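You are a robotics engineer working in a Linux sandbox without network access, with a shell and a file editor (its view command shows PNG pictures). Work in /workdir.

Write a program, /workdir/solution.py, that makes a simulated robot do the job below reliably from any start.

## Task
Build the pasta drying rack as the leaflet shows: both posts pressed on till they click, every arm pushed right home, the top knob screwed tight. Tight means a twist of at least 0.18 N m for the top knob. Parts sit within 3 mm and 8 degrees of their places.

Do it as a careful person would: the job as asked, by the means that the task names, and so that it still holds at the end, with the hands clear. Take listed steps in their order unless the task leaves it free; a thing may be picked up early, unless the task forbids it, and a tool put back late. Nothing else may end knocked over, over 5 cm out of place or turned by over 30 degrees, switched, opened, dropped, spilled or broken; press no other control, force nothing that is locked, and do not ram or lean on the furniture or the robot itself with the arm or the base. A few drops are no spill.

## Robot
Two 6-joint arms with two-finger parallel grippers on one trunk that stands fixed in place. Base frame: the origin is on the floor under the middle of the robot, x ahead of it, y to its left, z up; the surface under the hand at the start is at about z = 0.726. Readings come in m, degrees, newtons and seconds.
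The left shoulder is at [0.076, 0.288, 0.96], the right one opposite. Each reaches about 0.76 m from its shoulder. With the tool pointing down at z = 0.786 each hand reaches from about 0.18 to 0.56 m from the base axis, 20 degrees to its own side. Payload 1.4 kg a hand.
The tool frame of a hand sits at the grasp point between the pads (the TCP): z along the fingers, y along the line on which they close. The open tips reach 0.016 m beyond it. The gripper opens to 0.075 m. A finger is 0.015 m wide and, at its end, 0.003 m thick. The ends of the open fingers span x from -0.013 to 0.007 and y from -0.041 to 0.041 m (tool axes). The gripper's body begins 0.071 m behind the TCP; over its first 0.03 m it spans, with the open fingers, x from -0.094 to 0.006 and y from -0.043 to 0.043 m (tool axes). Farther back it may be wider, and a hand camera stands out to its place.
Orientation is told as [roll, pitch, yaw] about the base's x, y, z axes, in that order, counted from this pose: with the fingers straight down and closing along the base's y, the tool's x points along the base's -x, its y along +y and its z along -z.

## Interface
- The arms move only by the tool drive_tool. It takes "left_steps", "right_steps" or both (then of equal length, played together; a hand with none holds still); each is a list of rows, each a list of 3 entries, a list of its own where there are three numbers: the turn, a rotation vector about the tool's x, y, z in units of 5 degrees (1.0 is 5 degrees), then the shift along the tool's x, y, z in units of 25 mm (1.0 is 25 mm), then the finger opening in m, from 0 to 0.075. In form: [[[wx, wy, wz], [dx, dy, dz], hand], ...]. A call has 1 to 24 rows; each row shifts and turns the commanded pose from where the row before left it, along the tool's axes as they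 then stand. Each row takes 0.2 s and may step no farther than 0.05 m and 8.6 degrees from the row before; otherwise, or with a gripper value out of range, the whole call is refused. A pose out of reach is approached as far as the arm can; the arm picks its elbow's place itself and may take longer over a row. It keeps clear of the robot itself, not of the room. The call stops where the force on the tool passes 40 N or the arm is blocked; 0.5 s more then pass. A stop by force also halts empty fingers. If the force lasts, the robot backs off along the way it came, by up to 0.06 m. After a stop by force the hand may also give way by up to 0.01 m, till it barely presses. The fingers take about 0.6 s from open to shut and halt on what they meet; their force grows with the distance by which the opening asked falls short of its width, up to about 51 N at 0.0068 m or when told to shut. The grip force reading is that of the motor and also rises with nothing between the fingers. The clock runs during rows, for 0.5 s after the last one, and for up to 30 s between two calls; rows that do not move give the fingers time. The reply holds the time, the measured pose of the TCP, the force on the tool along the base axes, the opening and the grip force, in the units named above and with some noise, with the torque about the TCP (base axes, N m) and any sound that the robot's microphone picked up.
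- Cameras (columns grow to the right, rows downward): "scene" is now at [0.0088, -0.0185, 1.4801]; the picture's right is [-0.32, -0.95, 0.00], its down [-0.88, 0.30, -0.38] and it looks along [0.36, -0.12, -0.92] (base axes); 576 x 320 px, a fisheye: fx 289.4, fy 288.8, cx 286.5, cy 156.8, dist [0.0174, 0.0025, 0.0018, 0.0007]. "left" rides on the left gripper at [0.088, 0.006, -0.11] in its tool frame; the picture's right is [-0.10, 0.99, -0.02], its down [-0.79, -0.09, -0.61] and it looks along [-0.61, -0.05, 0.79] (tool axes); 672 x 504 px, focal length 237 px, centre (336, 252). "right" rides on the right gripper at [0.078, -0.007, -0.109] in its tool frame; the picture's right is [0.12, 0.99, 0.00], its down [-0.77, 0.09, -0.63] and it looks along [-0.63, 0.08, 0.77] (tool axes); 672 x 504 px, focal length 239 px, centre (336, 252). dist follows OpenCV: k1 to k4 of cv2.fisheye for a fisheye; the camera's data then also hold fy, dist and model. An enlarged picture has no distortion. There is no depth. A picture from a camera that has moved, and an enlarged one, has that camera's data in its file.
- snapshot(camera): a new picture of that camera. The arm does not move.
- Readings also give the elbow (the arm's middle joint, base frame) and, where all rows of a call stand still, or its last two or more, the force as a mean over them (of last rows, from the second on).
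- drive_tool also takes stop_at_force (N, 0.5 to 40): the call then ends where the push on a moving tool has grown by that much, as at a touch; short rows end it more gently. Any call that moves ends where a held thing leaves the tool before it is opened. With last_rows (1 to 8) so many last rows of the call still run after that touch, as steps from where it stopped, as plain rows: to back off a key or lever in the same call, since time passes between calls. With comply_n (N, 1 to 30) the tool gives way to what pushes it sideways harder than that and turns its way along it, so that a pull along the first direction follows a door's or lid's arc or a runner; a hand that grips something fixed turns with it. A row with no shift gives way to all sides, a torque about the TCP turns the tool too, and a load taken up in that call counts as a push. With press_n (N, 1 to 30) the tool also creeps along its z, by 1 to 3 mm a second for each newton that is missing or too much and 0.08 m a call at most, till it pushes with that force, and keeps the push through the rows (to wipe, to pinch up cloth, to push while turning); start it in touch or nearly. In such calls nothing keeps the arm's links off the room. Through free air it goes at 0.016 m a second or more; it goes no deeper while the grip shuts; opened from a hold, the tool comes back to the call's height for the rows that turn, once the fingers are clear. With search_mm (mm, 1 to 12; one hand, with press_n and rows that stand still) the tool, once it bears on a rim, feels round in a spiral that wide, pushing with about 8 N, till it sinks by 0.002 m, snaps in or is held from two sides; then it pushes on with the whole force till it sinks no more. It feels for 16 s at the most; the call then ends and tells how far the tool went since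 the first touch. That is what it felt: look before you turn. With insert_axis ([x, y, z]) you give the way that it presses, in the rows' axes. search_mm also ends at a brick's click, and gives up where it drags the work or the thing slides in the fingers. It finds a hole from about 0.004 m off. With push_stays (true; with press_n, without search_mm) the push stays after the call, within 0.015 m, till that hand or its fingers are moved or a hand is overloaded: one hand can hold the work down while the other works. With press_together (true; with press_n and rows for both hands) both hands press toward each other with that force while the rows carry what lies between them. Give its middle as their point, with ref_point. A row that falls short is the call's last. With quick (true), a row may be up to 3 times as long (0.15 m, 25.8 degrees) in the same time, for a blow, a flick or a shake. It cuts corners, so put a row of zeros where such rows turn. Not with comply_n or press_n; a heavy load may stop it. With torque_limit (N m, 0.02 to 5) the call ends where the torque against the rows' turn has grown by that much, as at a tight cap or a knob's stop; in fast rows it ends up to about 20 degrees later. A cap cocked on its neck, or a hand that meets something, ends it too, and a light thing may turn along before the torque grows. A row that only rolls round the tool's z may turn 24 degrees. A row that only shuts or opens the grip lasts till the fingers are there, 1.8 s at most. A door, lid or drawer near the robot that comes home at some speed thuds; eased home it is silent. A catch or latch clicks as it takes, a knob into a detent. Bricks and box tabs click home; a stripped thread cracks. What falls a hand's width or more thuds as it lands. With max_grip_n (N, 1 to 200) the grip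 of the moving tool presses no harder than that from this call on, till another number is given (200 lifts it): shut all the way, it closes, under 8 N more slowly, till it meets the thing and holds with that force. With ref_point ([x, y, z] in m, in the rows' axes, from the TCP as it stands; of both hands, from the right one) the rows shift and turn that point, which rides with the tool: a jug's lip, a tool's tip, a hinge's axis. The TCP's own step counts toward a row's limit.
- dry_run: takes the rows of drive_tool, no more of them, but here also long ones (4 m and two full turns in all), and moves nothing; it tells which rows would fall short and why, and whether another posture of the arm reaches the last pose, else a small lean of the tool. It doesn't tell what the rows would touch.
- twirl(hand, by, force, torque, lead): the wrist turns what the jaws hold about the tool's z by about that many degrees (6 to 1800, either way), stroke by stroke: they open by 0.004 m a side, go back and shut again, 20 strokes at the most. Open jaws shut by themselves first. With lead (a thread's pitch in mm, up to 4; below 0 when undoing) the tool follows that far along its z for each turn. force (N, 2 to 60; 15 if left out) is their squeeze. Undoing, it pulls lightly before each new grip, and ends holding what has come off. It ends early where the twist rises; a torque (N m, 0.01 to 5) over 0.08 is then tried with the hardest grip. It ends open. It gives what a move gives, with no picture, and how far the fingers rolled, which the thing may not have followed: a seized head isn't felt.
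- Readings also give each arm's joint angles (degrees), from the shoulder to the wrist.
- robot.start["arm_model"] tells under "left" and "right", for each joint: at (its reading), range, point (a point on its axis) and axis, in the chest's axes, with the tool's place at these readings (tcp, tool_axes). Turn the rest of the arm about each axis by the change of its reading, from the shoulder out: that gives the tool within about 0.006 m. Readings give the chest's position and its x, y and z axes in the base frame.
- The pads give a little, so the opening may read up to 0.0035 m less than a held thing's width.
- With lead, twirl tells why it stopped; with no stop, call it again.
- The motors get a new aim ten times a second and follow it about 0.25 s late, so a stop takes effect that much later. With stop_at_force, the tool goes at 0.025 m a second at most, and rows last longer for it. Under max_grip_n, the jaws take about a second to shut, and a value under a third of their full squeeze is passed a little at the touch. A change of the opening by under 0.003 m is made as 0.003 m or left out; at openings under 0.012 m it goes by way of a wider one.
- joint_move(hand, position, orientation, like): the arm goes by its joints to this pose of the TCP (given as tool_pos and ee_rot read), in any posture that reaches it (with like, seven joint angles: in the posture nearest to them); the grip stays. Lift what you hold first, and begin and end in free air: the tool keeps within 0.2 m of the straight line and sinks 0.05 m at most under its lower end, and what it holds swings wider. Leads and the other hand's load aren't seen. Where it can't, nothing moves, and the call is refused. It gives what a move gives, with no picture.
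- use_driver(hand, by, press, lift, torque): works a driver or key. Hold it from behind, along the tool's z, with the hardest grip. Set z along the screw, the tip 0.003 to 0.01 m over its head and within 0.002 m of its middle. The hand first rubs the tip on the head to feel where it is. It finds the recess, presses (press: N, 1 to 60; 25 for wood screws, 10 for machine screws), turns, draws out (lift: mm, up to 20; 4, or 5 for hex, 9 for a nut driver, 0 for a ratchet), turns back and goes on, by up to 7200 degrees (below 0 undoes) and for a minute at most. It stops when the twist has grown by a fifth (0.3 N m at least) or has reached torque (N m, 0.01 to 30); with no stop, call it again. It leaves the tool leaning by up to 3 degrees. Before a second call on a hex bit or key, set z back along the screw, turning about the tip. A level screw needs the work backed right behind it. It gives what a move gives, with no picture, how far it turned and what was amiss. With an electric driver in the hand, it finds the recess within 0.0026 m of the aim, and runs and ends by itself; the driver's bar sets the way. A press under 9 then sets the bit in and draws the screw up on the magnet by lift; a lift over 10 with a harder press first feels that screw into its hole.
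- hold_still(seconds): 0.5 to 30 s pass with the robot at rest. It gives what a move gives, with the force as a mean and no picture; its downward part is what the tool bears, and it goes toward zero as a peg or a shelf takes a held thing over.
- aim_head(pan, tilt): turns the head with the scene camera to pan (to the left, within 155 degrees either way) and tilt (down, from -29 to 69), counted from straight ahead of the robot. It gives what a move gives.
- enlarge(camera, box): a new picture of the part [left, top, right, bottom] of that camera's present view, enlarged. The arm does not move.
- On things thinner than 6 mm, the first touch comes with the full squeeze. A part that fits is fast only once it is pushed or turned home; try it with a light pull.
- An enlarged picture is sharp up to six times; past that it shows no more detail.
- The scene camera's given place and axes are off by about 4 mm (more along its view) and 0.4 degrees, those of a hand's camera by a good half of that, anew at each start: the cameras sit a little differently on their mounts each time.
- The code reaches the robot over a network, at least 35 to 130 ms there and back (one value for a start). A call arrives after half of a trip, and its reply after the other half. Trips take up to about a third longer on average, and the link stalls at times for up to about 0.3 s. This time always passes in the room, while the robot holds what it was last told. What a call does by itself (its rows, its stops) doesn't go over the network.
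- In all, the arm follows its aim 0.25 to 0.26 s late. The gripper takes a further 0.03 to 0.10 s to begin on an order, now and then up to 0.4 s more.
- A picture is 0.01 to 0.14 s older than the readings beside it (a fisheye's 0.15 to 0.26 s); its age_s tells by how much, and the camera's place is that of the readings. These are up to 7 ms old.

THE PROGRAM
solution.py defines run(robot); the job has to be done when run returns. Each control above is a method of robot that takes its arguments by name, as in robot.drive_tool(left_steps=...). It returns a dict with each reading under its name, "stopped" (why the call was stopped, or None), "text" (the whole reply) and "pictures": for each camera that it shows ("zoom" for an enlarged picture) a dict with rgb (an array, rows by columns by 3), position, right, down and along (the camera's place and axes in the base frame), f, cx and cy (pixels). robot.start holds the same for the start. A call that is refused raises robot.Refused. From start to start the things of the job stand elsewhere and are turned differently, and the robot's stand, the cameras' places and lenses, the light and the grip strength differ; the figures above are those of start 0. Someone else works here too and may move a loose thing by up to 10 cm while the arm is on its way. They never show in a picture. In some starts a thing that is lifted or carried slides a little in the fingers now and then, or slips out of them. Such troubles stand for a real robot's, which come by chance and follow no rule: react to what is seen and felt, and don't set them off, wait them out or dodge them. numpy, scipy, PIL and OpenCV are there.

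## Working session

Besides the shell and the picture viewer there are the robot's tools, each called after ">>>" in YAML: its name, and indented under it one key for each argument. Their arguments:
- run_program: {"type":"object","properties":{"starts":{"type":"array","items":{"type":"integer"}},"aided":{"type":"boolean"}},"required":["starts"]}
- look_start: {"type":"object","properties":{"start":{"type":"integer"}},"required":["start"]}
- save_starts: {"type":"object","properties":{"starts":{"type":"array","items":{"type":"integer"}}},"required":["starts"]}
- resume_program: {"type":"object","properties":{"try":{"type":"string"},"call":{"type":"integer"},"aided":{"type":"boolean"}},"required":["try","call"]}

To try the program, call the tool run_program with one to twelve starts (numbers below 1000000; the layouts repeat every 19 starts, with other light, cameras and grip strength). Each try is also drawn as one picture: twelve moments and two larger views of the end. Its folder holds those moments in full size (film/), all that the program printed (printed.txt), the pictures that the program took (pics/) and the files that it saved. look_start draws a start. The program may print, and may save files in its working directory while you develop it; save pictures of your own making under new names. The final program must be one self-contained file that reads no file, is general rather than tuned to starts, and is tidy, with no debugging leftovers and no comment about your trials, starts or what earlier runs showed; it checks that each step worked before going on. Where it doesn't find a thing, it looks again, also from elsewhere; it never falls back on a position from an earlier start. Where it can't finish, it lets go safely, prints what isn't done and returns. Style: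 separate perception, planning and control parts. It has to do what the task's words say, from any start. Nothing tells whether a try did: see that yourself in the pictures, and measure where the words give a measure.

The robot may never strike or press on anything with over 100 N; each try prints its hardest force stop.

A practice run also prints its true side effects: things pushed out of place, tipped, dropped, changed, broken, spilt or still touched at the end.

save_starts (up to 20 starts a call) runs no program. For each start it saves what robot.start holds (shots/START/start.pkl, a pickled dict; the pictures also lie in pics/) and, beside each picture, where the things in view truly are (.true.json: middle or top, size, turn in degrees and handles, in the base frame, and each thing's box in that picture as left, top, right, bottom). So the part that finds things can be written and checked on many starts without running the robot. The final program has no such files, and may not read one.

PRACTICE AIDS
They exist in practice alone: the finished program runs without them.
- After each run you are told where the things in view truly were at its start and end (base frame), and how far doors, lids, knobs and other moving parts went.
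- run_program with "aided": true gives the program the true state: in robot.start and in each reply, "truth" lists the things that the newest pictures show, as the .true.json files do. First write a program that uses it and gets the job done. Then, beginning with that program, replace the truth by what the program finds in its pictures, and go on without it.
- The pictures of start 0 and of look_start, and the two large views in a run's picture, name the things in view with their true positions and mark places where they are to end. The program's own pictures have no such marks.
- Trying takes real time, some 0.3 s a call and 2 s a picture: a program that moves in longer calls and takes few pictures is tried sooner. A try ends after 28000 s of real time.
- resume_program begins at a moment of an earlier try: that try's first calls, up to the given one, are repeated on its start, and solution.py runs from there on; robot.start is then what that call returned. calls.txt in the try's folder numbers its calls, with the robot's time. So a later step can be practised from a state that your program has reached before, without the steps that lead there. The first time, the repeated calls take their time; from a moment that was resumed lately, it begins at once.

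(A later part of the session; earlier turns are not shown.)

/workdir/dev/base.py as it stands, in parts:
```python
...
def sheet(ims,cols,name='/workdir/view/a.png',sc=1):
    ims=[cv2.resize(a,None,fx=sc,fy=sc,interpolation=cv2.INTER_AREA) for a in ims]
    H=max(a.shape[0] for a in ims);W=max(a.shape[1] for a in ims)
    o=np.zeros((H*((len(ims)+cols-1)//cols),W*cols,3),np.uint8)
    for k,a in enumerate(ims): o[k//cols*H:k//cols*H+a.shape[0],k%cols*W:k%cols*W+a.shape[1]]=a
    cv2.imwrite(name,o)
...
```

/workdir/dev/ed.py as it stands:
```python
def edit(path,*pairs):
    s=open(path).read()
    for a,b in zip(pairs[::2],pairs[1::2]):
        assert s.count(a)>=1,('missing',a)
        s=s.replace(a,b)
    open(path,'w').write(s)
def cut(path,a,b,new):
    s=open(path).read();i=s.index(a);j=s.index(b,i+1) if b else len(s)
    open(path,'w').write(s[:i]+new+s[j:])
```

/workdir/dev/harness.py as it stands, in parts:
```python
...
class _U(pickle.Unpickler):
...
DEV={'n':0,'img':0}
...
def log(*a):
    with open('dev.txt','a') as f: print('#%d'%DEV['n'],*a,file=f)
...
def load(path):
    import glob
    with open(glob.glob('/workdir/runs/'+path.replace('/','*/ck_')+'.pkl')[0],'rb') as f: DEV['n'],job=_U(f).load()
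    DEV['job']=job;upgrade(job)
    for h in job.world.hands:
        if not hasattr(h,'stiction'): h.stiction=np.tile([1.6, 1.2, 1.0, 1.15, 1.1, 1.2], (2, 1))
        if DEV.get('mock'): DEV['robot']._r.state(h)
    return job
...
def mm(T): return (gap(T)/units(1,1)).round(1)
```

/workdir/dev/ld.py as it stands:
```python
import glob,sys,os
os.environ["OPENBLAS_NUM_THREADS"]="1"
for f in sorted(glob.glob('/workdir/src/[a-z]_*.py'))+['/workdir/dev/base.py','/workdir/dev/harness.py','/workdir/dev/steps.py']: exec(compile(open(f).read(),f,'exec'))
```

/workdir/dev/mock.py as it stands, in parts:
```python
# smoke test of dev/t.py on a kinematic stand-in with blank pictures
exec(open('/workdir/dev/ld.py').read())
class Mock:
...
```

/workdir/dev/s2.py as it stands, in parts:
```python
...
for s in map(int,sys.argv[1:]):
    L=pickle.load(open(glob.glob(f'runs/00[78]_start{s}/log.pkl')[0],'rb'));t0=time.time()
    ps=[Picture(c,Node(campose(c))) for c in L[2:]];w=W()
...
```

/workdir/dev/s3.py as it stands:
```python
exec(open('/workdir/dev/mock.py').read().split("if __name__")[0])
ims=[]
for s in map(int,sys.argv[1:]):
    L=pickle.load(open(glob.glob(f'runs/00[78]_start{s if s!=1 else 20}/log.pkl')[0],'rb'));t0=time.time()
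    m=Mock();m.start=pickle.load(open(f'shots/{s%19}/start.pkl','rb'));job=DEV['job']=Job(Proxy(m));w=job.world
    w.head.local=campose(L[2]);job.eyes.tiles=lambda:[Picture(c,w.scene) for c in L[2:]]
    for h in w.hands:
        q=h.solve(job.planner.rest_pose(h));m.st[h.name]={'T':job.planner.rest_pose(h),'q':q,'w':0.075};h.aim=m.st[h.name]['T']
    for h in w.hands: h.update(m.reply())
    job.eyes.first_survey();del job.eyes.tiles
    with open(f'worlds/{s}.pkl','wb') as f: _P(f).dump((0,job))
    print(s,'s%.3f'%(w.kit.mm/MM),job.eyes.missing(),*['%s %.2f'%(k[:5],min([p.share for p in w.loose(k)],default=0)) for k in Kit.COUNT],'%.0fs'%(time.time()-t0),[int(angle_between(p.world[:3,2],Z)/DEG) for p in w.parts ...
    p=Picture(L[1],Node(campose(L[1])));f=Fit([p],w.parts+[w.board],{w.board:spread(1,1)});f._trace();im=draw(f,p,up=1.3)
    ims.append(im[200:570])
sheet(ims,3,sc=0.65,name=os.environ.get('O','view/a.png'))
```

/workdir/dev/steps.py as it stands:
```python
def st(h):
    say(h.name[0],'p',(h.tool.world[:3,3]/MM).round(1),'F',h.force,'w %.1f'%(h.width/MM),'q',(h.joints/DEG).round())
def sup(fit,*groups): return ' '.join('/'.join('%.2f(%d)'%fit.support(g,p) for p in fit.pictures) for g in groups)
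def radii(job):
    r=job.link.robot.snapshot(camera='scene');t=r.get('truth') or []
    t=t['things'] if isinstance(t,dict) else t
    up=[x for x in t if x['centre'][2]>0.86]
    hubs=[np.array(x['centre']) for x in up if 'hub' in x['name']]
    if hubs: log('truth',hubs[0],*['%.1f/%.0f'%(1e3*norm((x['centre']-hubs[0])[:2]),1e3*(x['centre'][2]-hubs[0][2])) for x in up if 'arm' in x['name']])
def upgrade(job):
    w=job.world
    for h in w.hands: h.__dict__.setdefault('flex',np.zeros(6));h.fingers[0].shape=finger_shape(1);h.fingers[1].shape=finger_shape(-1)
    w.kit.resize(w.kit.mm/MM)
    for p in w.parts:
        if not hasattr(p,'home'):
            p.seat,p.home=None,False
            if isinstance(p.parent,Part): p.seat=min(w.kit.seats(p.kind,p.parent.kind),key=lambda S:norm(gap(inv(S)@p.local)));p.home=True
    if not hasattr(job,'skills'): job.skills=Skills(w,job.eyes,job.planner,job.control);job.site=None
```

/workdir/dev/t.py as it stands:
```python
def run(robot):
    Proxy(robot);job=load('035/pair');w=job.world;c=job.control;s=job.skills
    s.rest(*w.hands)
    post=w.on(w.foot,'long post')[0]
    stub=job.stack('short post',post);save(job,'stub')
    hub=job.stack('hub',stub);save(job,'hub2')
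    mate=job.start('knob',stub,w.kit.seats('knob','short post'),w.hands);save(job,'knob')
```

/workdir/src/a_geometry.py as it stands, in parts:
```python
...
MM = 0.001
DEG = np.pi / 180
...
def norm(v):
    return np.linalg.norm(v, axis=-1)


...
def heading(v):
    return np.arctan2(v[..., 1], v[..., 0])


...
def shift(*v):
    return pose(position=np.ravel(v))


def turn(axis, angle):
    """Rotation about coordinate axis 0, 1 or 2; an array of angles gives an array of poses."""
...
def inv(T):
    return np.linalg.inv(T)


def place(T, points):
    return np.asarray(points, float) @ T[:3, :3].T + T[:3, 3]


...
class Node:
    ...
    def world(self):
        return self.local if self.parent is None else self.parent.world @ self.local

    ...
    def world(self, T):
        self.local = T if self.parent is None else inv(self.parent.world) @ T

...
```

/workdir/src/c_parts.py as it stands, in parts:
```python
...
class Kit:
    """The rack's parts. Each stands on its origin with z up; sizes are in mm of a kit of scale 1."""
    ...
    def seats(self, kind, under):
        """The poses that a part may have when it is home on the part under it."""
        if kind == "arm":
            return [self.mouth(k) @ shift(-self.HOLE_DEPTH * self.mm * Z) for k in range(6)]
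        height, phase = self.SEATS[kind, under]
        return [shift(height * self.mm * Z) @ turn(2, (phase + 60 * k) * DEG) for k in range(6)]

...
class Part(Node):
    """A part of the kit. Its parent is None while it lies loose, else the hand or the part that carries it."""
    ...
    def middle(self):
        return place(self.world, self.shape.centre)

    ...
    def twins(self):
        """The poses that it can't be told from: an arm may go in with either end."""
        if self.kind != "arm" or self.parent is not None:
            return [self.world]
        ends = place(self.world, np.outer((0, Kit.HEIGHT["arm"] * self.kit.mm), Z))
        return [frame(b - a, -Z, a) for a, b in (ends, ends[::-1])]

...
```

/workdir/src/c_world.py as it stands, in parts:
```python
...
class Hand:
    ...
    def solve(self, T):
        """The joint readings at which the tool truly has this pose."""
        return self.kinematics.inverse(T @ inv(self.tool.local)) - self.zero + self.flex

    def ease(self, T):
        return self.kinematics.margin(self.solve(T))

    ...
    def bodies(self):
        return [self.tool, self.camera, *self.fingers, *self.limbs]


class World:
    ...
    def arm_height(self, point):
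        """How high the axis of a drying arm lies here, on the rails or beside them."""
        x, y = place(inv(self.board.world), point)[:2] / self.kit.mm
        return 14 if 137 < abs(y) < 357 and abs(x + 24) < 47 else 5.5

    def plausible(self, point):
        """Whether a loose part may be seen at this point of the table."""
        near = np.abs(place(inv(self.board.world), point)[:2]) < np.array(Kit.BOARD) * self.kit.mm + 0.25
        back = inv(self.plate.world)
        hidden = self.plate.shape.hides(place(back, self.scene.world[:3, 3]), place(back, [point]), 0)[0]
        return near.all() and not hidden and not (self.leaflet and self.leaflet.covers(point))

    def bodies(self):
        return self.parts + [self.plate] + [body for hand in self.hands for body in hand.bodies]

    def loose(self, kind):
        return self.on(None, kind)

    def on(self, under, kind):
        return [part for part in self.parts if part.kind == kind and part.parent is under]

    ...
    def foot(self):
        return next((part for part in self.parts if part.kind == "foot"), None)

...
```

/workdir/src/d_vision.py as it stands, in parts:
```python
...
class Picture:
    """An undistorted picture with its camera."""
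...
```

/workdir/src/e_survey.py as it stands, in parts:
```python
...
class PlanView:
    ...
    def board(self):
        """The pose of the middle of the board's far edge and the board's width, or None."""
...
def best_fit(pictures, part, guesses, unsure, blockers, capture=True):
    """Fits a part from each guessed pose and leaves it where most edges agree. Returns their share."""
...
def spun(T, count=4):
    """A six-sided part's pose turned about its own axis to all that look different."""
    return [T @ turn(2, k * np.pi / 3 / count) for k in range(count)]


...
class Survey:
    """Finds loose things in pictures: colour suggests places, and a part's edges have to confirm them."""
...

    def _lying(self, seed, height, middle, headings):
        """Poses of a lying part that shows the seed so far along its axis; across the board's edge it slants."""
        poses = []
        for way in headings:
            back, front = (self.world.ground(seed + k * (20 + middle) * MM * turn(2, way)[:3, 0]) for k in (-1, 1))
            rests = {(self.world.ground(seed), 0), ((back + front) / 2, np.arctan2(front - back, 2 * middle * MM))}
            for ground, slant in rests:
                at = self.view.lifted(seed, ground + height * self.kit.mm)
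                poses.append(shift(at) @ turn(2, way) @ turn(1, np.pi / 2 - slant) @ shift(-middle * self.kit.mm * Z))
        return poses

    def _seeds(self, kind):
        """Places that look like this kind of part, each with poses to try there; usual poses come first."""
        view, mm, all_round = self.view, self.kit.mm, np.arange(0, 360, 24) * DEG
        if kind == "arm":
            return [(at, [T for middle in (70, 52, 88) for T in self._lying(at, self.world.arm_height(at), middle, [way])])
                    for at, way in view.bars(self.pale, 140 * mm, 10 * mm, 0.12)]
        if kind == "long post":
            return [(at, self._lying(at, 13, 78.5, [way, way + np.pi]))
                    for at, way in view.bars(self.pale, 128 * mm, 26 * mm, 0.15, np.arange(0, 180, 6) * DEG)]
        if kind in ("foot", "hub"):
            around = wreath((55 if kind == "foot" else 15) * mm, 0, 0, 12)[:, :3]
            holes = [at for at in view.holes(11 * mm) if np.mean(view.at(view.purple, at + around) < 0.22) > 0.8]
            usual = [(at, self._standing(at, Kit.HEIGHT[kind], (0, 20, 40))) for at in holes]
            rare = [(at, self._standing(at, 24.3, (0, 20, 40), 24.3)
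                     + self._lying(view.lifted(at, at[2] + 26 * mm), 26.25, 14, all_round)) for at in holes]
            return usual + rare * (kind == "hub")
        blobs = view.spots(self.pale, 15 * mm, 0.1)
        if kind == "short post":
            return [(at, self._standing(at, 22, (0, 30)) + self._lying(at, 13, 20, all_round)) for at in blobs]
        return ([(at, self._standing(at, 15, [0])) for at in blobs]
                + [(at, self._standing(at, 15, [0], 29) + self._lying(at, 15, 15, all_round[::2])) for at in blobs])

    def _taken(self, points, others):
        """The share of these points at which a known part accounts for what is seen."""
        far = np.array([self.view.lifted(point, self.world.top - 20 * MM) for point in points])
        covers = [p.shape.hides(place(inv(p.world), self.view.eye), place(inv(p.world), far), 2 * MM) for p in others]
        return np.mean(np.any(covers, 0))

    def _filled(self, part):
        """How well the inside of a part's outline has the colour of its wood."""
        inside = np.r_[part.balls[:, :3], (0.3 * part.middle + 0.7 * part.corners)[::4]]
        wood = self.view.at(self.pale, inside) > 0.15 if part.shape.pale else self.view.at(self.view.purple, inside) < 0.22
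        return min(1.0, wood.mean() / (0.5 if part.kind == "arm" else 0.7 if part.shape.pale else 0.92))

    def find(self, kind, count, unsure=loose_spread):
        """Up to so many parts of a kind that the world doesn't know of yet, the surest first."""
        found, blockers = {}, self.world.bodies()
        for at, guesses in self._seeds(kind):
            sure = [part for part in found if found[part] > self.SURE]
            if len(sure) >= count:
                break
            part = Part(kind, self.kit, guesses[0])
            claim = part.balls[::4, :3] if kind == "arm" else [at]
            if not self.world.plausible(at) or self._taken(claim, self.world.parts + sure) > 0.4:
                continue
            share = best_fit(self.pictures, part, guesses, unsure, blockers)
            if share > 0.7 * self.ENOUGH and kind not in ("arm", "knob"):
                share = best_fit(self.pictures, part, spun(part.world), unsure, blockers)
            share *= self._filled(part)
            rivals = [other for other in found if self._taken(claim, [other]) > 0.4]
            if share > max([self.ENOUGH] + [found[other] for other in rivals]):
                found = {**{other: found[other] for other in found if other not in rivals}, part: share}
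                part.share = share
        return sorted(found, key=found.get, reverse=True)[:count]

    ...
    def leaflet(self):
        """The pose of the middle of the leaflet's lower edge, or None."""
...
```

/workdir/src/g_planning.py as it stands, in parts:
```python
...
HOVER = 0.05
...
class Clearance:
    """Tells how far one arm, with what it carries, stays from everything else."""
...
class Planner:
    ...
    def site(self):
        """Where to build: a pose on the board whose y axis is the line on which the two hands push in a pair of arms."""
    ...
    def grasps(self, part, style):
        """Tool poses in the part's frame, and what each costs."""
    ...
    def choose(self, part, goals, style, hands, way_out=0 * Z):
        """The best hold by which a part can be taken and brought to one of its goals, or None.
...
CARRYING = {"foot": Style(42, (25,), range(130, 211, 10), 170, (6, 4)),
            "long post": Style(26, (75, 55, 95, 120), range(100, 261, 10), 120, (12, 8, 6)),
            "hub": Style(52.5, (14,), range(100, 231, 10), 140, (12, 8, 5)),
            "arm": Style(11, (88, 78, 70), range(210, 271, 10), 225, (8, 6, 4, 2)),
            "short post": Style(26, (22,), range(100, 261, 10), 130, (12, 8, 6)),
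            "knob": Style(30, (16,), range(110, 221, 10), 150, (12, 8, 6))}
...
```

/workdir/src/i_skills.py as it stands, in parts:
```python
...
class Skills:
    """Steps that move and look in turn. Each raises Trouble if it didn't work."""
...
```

View /workdir/view/a.png

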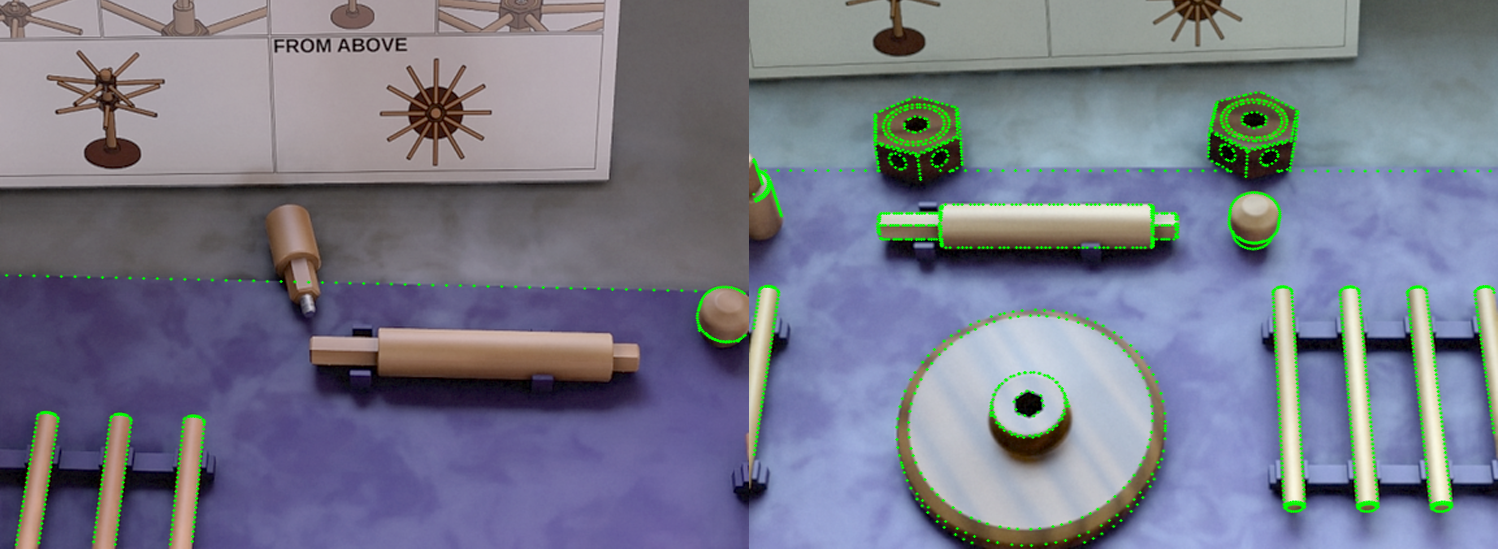

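```bash
cd /workdir && cat > /tmp/v.py <<'E'
exec(open('/workdir/dev/ld.py').read())
ims=[]
for s in (10,13):
    L=pickle.load(open(glob.glob(f'runs/00[78]_start{s}/log.pkl')[0],'rb'))
    job=_U(open(f'worlds/{s}.pkl','rb')).load()[1];w=job.world
    w.parts=[p for p in w.parts if 'post' not in p.kind]
    sv=Survey(w,[Picture(c,w.scene) for c in L[2:]])
    for kind in('long post','short post'):
      for at,gs in sv._seeds(kind):
        if not w.plausible(at) or sv._taken([at],w.parts)>0.4: continue
        part=Part(kind,w.kit,gs[0]);sh=best_fit(sv.pictures,part,gs,loose_spread,w.bodies());sh2=best_fit(sv.pictures,part,spun(part.world),loose_spread,w.bodies())
        print(s,kind,at,'%.2f %.2f'%(sh,sh2),sv._filled(part),part.middle,part.world[:3,2])
    ims.append(np.repeat(np.uint8(sv.view.pale*360)[::-1,::-1,None],3,2))
sheet(ims,2)
E
python /tmp/v.py
```

```text
10 long post [ 0.506 -0.036  0.742] 0.55 0.57 1.0 [ 0.506 -0.06   0.743] [-0.03  -1.     0.002]
10 long post [ 0.504 -0.088  0.742] 0.39 0.94 1.0 [ 0.504 -0.059  0.745] [0.029 1.    0.   ]
10 long post [ 0.504 -0.068  0.742] 0.40 0.78 1.0 [ 0.504 -0.059  0.745] [ 0.028  1.    -0.011]
10 long post [ 0.508 -0.01   0.742] 0.32 0.34 1.0 [ 0.506 -0.046  0.743] [-0.097 -0.995  0.006]
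10 long post [ 0.486 -0.204  0.742] 0.20 0.23 1.0 [ 0.455 -0.203  0.744] [-1.    -0.021  0.017]
10 long post [0.578 0.042 0.742] 0.22 0.23 0.6349206349206349 [0.58  0.041 0.739] [ 0.958  0.281 -0.061]
10 long post [0.564 0.036 0.742] 0.25 0.22 0.7407407407407407 [0.576 0.033 0.738] [ 0.876  0.48  -0.051]
10 long post [ 0.462 -0.21   0.742] 0.20 0.14 1.0 [ 0.457 -0.206  0.743] [ 0.998  0.051 -0.028]
10 long post [0.588 0.044 0.742] 0.18 0.25 0.6878306878306878 [0.614 0.049 0.735] [-0.978 -0.207  0.024]
10 long post [0.598 0.046 0.742] 0.25 0.35 0.582010582010582 [0.634 0.053 0.737] [ 0.978  0.197 -0.066]
10 long post [ 0.506 -0.124  0.742] 0.29 0.34 0.9523809523809524 [ 0.509 -0.115  0.743] [-0.125  0.992  0.009]
10 long post [ 0.518 -0.166  0.742] 0.17 0.18 1.0 [ 0.515 -0.135  0.741] [-0.308  0.946  0.103]
10 long post [ 0.562 -0.214  0.742] 0.18 0.19 0.37037037037037035 [ 0.606 -0.23   0.734] [ 0.941 -0.338 -0.002]
10 long post [ 0.494 -0.192  0.742] 0.13 0.09 0.4761904761904762 [ 0.464 -0.187  0.743] [ 0.979 -0.203 -0.006]
10 long post [ 0.496 -0.184  0.742] 0.14 0.10 0.26455026455026454 [ 0.471 -0.167  0.743] [ 0.844 -0.536 -0.01 ]
10 long post [ 0.486 -0.228  0.742] 0.20 0.18 0.8465608465608465 [ 0.483 -0.219  0.738] [ 0.943  0.33  -0.041]
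10 long post [ 0.478 -0.228  0.742] 0.21 0.18 0.7407407407407407 [ 0.484 -0.218  0.743] [ 0.94   0.341 -0.009]
10 long post [ 0.394 -0.386  0.742] 0.11 0.17 1.0 [ 0.378 -0.377  0.743] [ 0.971 -0.237 -0.006]
10 short post [ 0.504 -0.136  0.742] 0.53 0.44 1.0 [ 0.503 -0.127  0.744] [ 0.049 -0.992 -0.115]
10 short post [0.506 0.018 0.742] 0.40 0.42 1.0 [ 0.513 -0.006  0.744] [-0.023 -1.     0.005]
10 short post [0.552 0.038 0.742] 0.37 0.73 1.0 [0.571 0.04  0.737] [-0.978 -0.2    0.051]Traceback (most recent call last):
  File "/tmp/v.py", line 13, in <module>
    ims.append(np.repeat(np.uint8(sv.view.pale*360)[::-1,::-1,None],3,2))
                                  ^^^^^^^^^^^^
AttributeError: 'PlanView' object has no attribute 'pale'
```

View /workdir/view/a.png

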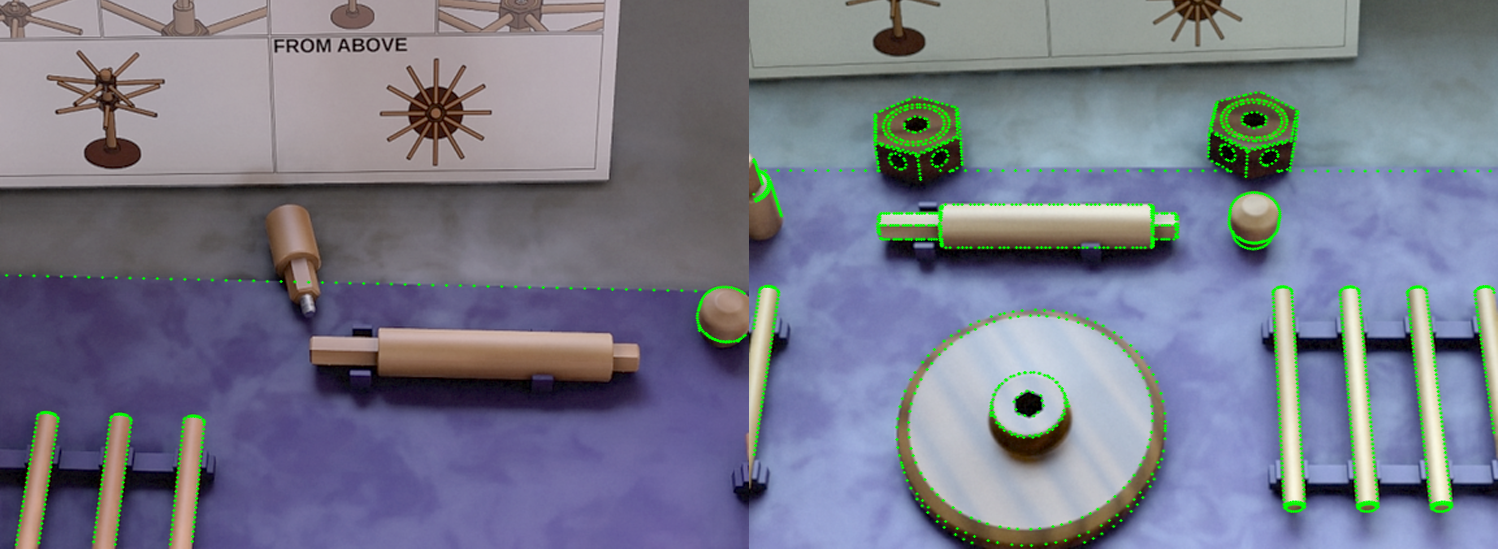

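```bash
cd /workdir && python - <<'E'
import sys;sys.path.insert(0,'dev')
from ed import *
edit('src/e_survey.py',
'''    def _lying(self, seed, height, middle, headings):''','''    def _lying(self, seed, height, middles, headings):''',
'''        for way in headings:
            back''','''        for middle, way in itertools.product(middles, headings):
            back''',
'''[(at, [T for middle in (70, 52, 88) for T in self._lying(at, self.world.arm_height(at), middle, [way])])''','''[(at, self._lying(at, self.world.arm_height(at), (70, 52, 88), [way]))''',
'''self._lying(at, 13, 78.5, [way, way + np.pi])''','''self._lying(at, 13, (80, 62, 98), [way, way + np.pi])''',
'''26.25, 14, all_round)''','''26.25, [14], all_round)''',
'''self._lying(at, 13, 20, all_round)''','''self._lying(at, 13, (20, 36), all_round)''',
'''self._lying(at, 15, 15, all_round[::2])''','''self._lying(at, 15, [15], all_round[::2])''',
'''            if share > 0.7 * self.ENOUGH and kind not in ("arm", "knob"):
                share = best_fit(self.pictures, part, spun(part.world), unsure, blockers)
''','''            for _ in range(2 * (share > self.ENOUGH / 2)):
                share = best_fit(self.pictures, part, spun(part.world, 1 if kind in ("arm", "knob") else 4), unsure, blockers)
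''')
E
(O=view/b.png python dev/s3.py 10 11 12 13 14 15 16 17 18 > /tmp/o2 2>&1 &) ; python dev/s3.py 0 1 2 3 4 5 6 7 8 9; sleep 25; cat /tmp/o2
```

```text
0 s0.995 {} foot 0.93 long  0.91 hub 0.77 arm 0.96 short 0.78 knob 0.88 14s [9, 0, 6, 91]
1 s1.013 {} foot 0.94 long  0.93 hub 0.86 arm 0.96 short 0.82 knob 0.90 11s [0, 9, 6, 85]
2 s0.998 {} foot 0.91 long  0.92 hub 0.85 arm 0.94 short 0.87 knob 0.94 10s [0, 0, 7, 88]
3 s1.062 {} foot 0.92 long  0.93 hub 0.82 arm 0.94 short 0.79 knob 0.93 20s [13, 0, 7, 89]
4 s1.013 {} foot 0.87 long  0.92 hub 0.84 arm 0.91 short 0.74 knob 0.91 10s [0, 0, 3, 0]
5 s0.988 {} foot 0.93 long  0.93 hub 0.89 arm 0.98 short 0.80 knob 0.93 11s [0, 0, 3, 89]
6 s1.056 {} foot 0.89 long  0.91 hub 0.87 arm 0.76 short 0.75 knob 0.92 8s [11, 11, 5, 0]
7 s1.040 {} foot 0.85 long  0.89 hub 0.85 arm 0.93 short 0.77 knob 0.89 11s [0, 1, 6, 91]
8 s0.988 {} foot 0.84 long  0.93 hub 0.89 arm 0.97 short 0.78 knob 0.98 11s [0, 10, 6, 92]
9 s1.050 {} foot 0.93 long  0.90 hub 0.86 arm 0.97 short 0.74 knob 0.94 28s [0, 0, 2, 94]
10 s1.017 {} foot 0.92 long  0.93 hub 0.81 arm 0.97 short 0.73 knob 0.88 18s [0, 0, 3, 86]
11 s1.045 {} foot 0.92 long  0.91 hub 0.89 arm 0.95 short 0.83 knob 0.86 25s [0, 12, 3, 89]
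12 s1.062 {} foot 0.90 long  0.93 hub 0.88 arm 0.96 short 0.77 knob 0.86 12s [0, 10, 3, 84]
13 s1.014 {} foot 0.88 long  0.77 hub 0.79 arm 0.97 short 0.70 knob 0.88 55s [10, 11, 4, 1]
14 s1.028 {} foot 0.92 long  0.90 hub 0.89 arm 0.95 short 0.76 knob 0.87 25s [0, 1, 2, 85]
15 s1.044 {} foot 0.93 long  0.96 hub 0.87 arm 0.94 short 0.82 knob 0.91 12s [0, 0, 3, 88]
```

```bash
cd /workdir && sleep 30; cat > dev/p3.py <<'E'
exec(open('/workdir/dev/ld.py').read())
def world(s):
    job=DEV['job']=_U(open(f'/workdir/worlds/{s}.pkl','rb')).load()[1];upgrade(job);return job
def tilt(G): return np.arctan2(-G[2,0],G[2,2])/DEG%360
def plan(job,kind,under,seats,hands):
    w=job.world;goals=[under.world@S for S in seats];wo=goals[0][:3,2]*(Kit.ENTRY[kind]*w.kit.mm+Skills.STAND_OFF);hs=[]
    parts=[p for p in w.loose(kind) if kind!='arm' or hands[0].side*place(inv(job.site),p.middle)[1]>0]
    for p in parts:
        for p.world in p.twins(): hs+=filter(None,[job.planner.choose(p,goals,CARRYING[kind],hands,wo)])
        if kind=='arm' and hs and min(h.cost for h in hs)<4: break
    h=min(hs,key=lambda h:h.cost,default=None);p=h.part if h else parts[0];at=p.middle
    p.parent=under;p.seat=p.local=seats[0];p.home=True
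    return ('%s%d/%.0f'%(h.hand.name[0],round(tilt(h.grasp)),h.cost) if h else 'NONE(%.2f %.2f)'%tuple(at[:2])),(h.cost if h else 99)
if __name__=='__main__':
  for s in map(int,sys.argv[1:]):
    job=world(s);w=job.world;job.site=job.planner.site();o=[];t0=time.time()
    d=norm(w.foot.world[:2,3]-job.site[:2,3]);h=job.planner.choose(w.foot,[job.site@turn(2,y*DEG) for y in range(30,360,60)],CARRYING['foot'],w.hands,HOVER*Z)
    o.append('site %.2f %.2f %d d%d f%.0f'%(*job.site[:2,3],round(heading(job.site[:3,0])/DEG),d/MM,h.cost if h else 99));w.foot.world=job.site@turn(2,np.pi/2)
    def stack(kind,under):
        o.append(kind[0].upper()+':'+plan(job,kind,under,w.kit.seats(kind,under.kind),w.hands)[0]);return w.on(under,kind)[0]
    def arms(hub):
        c=[]
        for k in range(3):
            w.foot.world=w.foot.world@turn(2,heading(job.site[:3,1])-heading(hub.world[:3,0])-k*np.pi/3)
            for hand,hole in zip(w.hands,(k,k+3)): c.append(plan(job,'arm',hub,[w.kit.seats('arm','hub')[hole]],[hand])[1])
        o.append('a%.0f'%max(c))
    post=stack('long post',w.foot);arms(stack('hub',post));stub=stack('short post',post);arms(stack('hub',stub));stack('knob',stub)
    print(s,*o,'%.0fs'%(time.time()-t0),flush=True)
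E
(python dev/p3.py 10 11 12 13 14 15 16 17 18 > /tmp/o2 2>&1 &) ; python dev/p3.py 0 1 2 3 4 5 6 7 8 9; sleep 3; cat /tmp/o2
```

```text
0 site 0.36 0.02 5 d24 f1 L:l250/27 H:r140/1 a3 S:NONE(0.62 0.11) H:r130/3 a99 K:r140/2 3s
1 site 0.32 -0.15 -20 d47 f1 L:r220/14 H:r150/1 a4 S:r130/2 H:r140/1 a99 K:r140/2 3s
2 site 0.34 0.13 15 d25 f1 L:l220/14 H:r140/1 a5 S:NONE(0.44 0.34) H:l140/1 a99 K:r140/2 7s
3 site 0.34 -0.07 -10 d84 f1 L:l120/2 H:l140/0 a7 S:NONE(0.52 0.02) H:r140/1 a99 K:r130/3 5s
4 site 0.31 -0.11 -15 d57 f1 L:NONE(0.42 -0.14) H:l140/0 a99 S:l140/1 H:r140/1 a99 K:NONE(0.38 -0.25) 5s
5 site 0.36 0.11 15 d17 f1 L:l120/4 H:l140/1 a3 S:NONE(0.52 0.31) H:NONE(0.69 0.08) a4 K:r140/2 1s
6 site 0.30 -0.07 -10 d35 f1 L:NONE(0.41 -0.07) H:r140/1 a99 S:l140/1 H:l140/2 a99 K:r210/7 7s
7 site 0.32 -0.05 -5 d43 f1 L:NONE(0.44 -0.06) H:r140/1 a4 S:NONE(0.43 0.10) H:l140/2 a6 K:r140/2 3s
8 site 0.33 0.07 10 d0 f1 L:l220/15 H:r140/1 a5 S:NONE(0.40 0.21) H:l140/1 a99 K:NONE(0.39 -0.03) 4s
9 site 0.40 0.11 10 d27 f1 L:NONE(0.58 0.18) H:r130/0 a2 S:NONE(0.56 0.33) H:l140/0 a3 K:NONE(0.55 0.05) 1s
10 site 0.35 -0.04 -5 d72 f1 L:l220/14 H:r140/1 a2 S:NONE(0.57 0.04) H:l140/1 a99 K:r140/2 7s
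11 site 0.35 -0.06 -10 d14 f1 L:l120/3 H:r140/0 a3 S:NONE(0.53 0.06) H:r140/2 a99 K:r140/2 4s
12 site 0.34 0.11 15 d30 f1 L:l120/5 H:r140/1 a4 S:NONE(0.51 0.27) H:l140/1 a99 K:r140/2 3s
13 site 0.39 0.07 10 d49 f1 L:l120/2 H:l130/1 a1 S:l130/1 H:r120/2 a99 K:r140/2 2s
14 site 0.34 0.01 0 d56 f1 L:r250/27 H:r140/1 a3 S:NONE(0.57 0.09) H:l140/1 a99 K:r140/2 2s
15 site 0.31 0.03 5 d83 f1 L:NONE(0.46 0.10) H:l140/1 a5 S:l120/4 H:r140/1 a99 K:r140/2 3s
16 site 0.32 0.04 5 d57 f1 L:l120/4 H:r140/0 a5 S:l110/6 H:l140/1 a99 K:NONE(0.41 -0.08) 6s
17 site 0.42 0.01 0 d71 f1 L:NONE(0.61 0.00) H:l140/1 a1 S:l140/1 H:r140/1 a99 K:r140/2 2s
18 site 0.36 -0.04 -5 d25 f1 L:l220/14 H:r140/1 a3 S:l220/13 H:l130/1 a99 K:r140/2 2s
3, 91]
```

```bash
cd /workdir && cat > /tmp/v.py <<'E'
exec(open('/workdir/dev/p3.py').read().split("if __name__")[0])
for s in range(19):
    job=world(s);w=job.world;job.site=job.planner.site();w.foot.world=job.site@turn(2,np.pi/2);o=''
    for hand in w.hands:
      goals=[job.site@turn(2,hand.side*np.pi/2)@shift(h*w.kit.mm*Z)@w.kit.seats('arm','hub')[0] for h in(159.5,221)]
      o+=' | '+'/'.join(' '.join('%d'%(hand.ease(g@shift(0.088*Z)@turn(2,np.pi)@turn(1,t*DEG)@shift(-0.008*Z))/DEG) for t in(220,240,260)) for g in goals[1:])+':'
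      for p in sorted([p for p in w.loose('arm') if hand.side*place(inv(w.board.world),p.middle)[1]>0],key=lambda p:norm(p.middle-job.site[:3,3])):
        hs=[]
        for p.world in p.twins(): hs+=filter(None,[job.planner.choose(p,goals[1:],CARRYING['arm'],[hand],goals[1][:3,2]*0.04)])
        h=min(hs,key=lambda h:h.cost,default=None)
        o+=' %.0f'%h.cost if h else ' (%.2f %.2f)'%tuple(p.middle[:2])
    print(s,job.site[:2,3],o)
E
python /tmp/v.py
```

```text
0 [0.363 0.025]  | 37 26 13: 1 1 1 1 1 1 | 34 22 8: 2 2 3 3 3 4
1 [ 0.325 -0.151]  | 29 10 -57: 1 1 2 2 2 2 | 25 22 15: 6 8 (0.30 -0.38) (0.28 -0.43) 5 4
2 [0.342 0.129]  | 28 23 15: 6 6 6 (0.26 0.41) (0.25 0.44) 4 | 33 15 -10: 1 1 1 1 1 2
3 [ 0.336 -0.073]  | 33 18 2: 2 2 2 3 3 2 | 32 23 12: 7 9 (0.27 -0.32) (0.26 -0.36) (0.25 -0.40) (0.24 -0.44)
4 [ 0.309 -0.109]  | 36 20 2: 3 5 (0.34 0.10) 3 3 3 | 26 24 15: (0.28 -0.27) (0.27 -0.31) (0.26 -0.35) (0.25 -0.39) (0.25 -0.42) 5
5 [0.359 0.113]  | 33 25 16: 3 3 3 4 4 4 | 30 14 -9: 1 1 1 2 2 2
6 [ 0.298 -0.073]  | 38 23 6: (0.27 0.08) (0.27 0.12) (0.27 0.16) (0.27 0.21) (0.26 0.25) (0.26 0.29) | 28 23 13: (0.29 -0.23) (0.30 -0.27) (0.30 -0.32) 8 8 4
7 [ 0.319 -0.048]  | 39 24 8: 6 6 5 5 5 5 | 33 24 13: 6 6 6 6 6 6
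8 [0.332 0.068]  | 31 27 16: 6 6 6 8 (0.29 0.38) (0.28 0.42) | 37 23 7: 2 2 3 3 3 3
9 [0.398 0.106]  | 26 19 10: 3 3 3 3 3 3 | 27 7 -57: 1 1 1 1 1 1
10 [ 0.351 -0.044]  | 37 22 7: 1 2 2 2 3 3 | 35 25 13: 2 3 3 3 7 (0.37 -0.39)
11 [ 0.354 -0.061]  | 30 17 2: 2 2 2 3 3 3 | 35 24 12: 3 4 5 5 5 5
12 [0.345 0.109]  | 29 22 12: 5 5 6 7 7 3 | 28 12 -9: 2 2 3 3 3 3
13 [0.393 0.068]  | 35 24 12: 2 7 (0.46 0.28) 2 2 1 | 27 13 -5: 2 2 2 2 2 3
14 [0.341 0.006]  | 36 24 11: 2 2 2 2 2 1 | 38 25 11: 2 3 3 4 5 5
15 [0.312 0.035]  | 33 25 13: 6 7 7 8 (0.28 0.38) (0.27 0.42) | 38 24 10: 2 2 2 2 2 2
16 [0.316 0.038]  | 35 25 13: 6 6 7 7 7 7 | 38 24 9: 7 7 7 7 7 7
17 [0.424 0.008]  | 30 18 4: 1 1 1 1 1 1 | 32 18 2: 1 1 2 2 2 2
18 [ 0.359 -0.045]  | 35 20 4: 2 2 3 3 4 4 | 33 23 11: 2 2 2 2 2 2
```

```bash
cd /workdir && cat > /tmp/v.py <<'E'
exec(open('/workdir/dev/p3.py').read().split("if __name__")[0])
job=world(5);w=job.world
p=max(w.loose('hub'),key=lambda p:p.middle[0]);print(p.middle,heading(p.world[:3,0])/DEG,mm(inv(w.leaflet.world)@p.world))
G,c=job.planner.grasps(p,CARRYING['hub'])
for h in w.hands:
    for g in G[::3]:
        T=p.world@g;e=h.ease(np.array([T,shift(.05*Z)@T]))/DEG
        if e[0]>-20: print(h.name,tilt(g).round(),(heading(T[:3,2])/DEG).round(),e.round(),(h.solve(T)/DEG).round(),Clearance(w,h,0.07)(h.solve(T)))
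for s in (0,4,6,9,17):
    job=world(s);w=job.world;job.site=job.planner.site();o=''
    for hand in w.hands:
      goals=[job.site@turn(2,hand.side*np.pi/2)@shift(h*w.kit.mm*Z)@w.kit.seats('arm','hub')[0] for h in(159.5,221)]
      o+=' | '+' / '.join(' '.join('%d'%(hand.ease(g@shift(d*Z)@turn(1,t*DEG)@shift(-0.008*Z))/DEG) for t in(110,120,130,140,150)) for g in goals for d in(0.1,0.14))
    print(s,o)
E
python /tmp/v.py
```

```text
[0.685 0.075 0.735] 10.171729659984528 [ -58.  -102.5    1.9    0.    -0.4   -2.5]
right 100.0 40.0 [20. 29.] [ 28.  91.  44. -36.  78.  -2.] [-0.083]
right 100.0 40.0 [23. 31.] [ 28.  90.  47. -37.  78.  -2.] [-0.082]
right 100.0 40.0 [26. 33.] [ 28.  89.  50. -39.  78.  -2.] [-0.081]
right 110.0 40.0 [13. 20.] [ 29.  90.  37. -17.  79.  -4.] [-0.055]
right 110.0 40.0 [17. 23.] [ 29.  88.  41. -19.  79.  -4.] [-0.054]
right 110.0 40.0 [19. 25.] [ 29.  87.  43. -20.  79.  -4.] [-0.053]
0  | 7 11 15 18 20 / 15 20 24 26 24 / 7 11 15 18 20 / 15 20 24 29 24 | 11 14 17 20 22 / 17 22 26 30 24 / 11 14 17 20 22 / 17 21 25 27 24
4  | 6 9 11 13 13 / 12 16 19 22 24 / 6 9 11 13 13 / 12 16 19 22 24 | 13 13 10 7 6 / 17 14 13 12 12 / 13 20 21 17 14 / 13 14 15 14 12
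6  | 4 7 10 12 12 / 11 15 19 22 24 / 4 7 10 12 12 / 11 15 19 22 24 | 9 14 11 8 6 / 19 16 13 12 11 / 9 15 22 18 15 / 12 14 15 15 14
9  | 18 23 27 32 24 / 26 30 31 31 26 / 16 20 23 25 24 / 13 15 16 16 15 | 8 10 12 13 12 / 13 16 18 21 22 / 8 10 12 13 12 / 8 14 18 21 22
17  | 13 16 19 22 24 / 19 23 27 31 24 / 13 16 19 22 24 / 14 18 21 24 24 | 10 14 16 18 20 / 17 20 24 27 24 / 10 14 16 18 20 / 15 20 23 27 24
```

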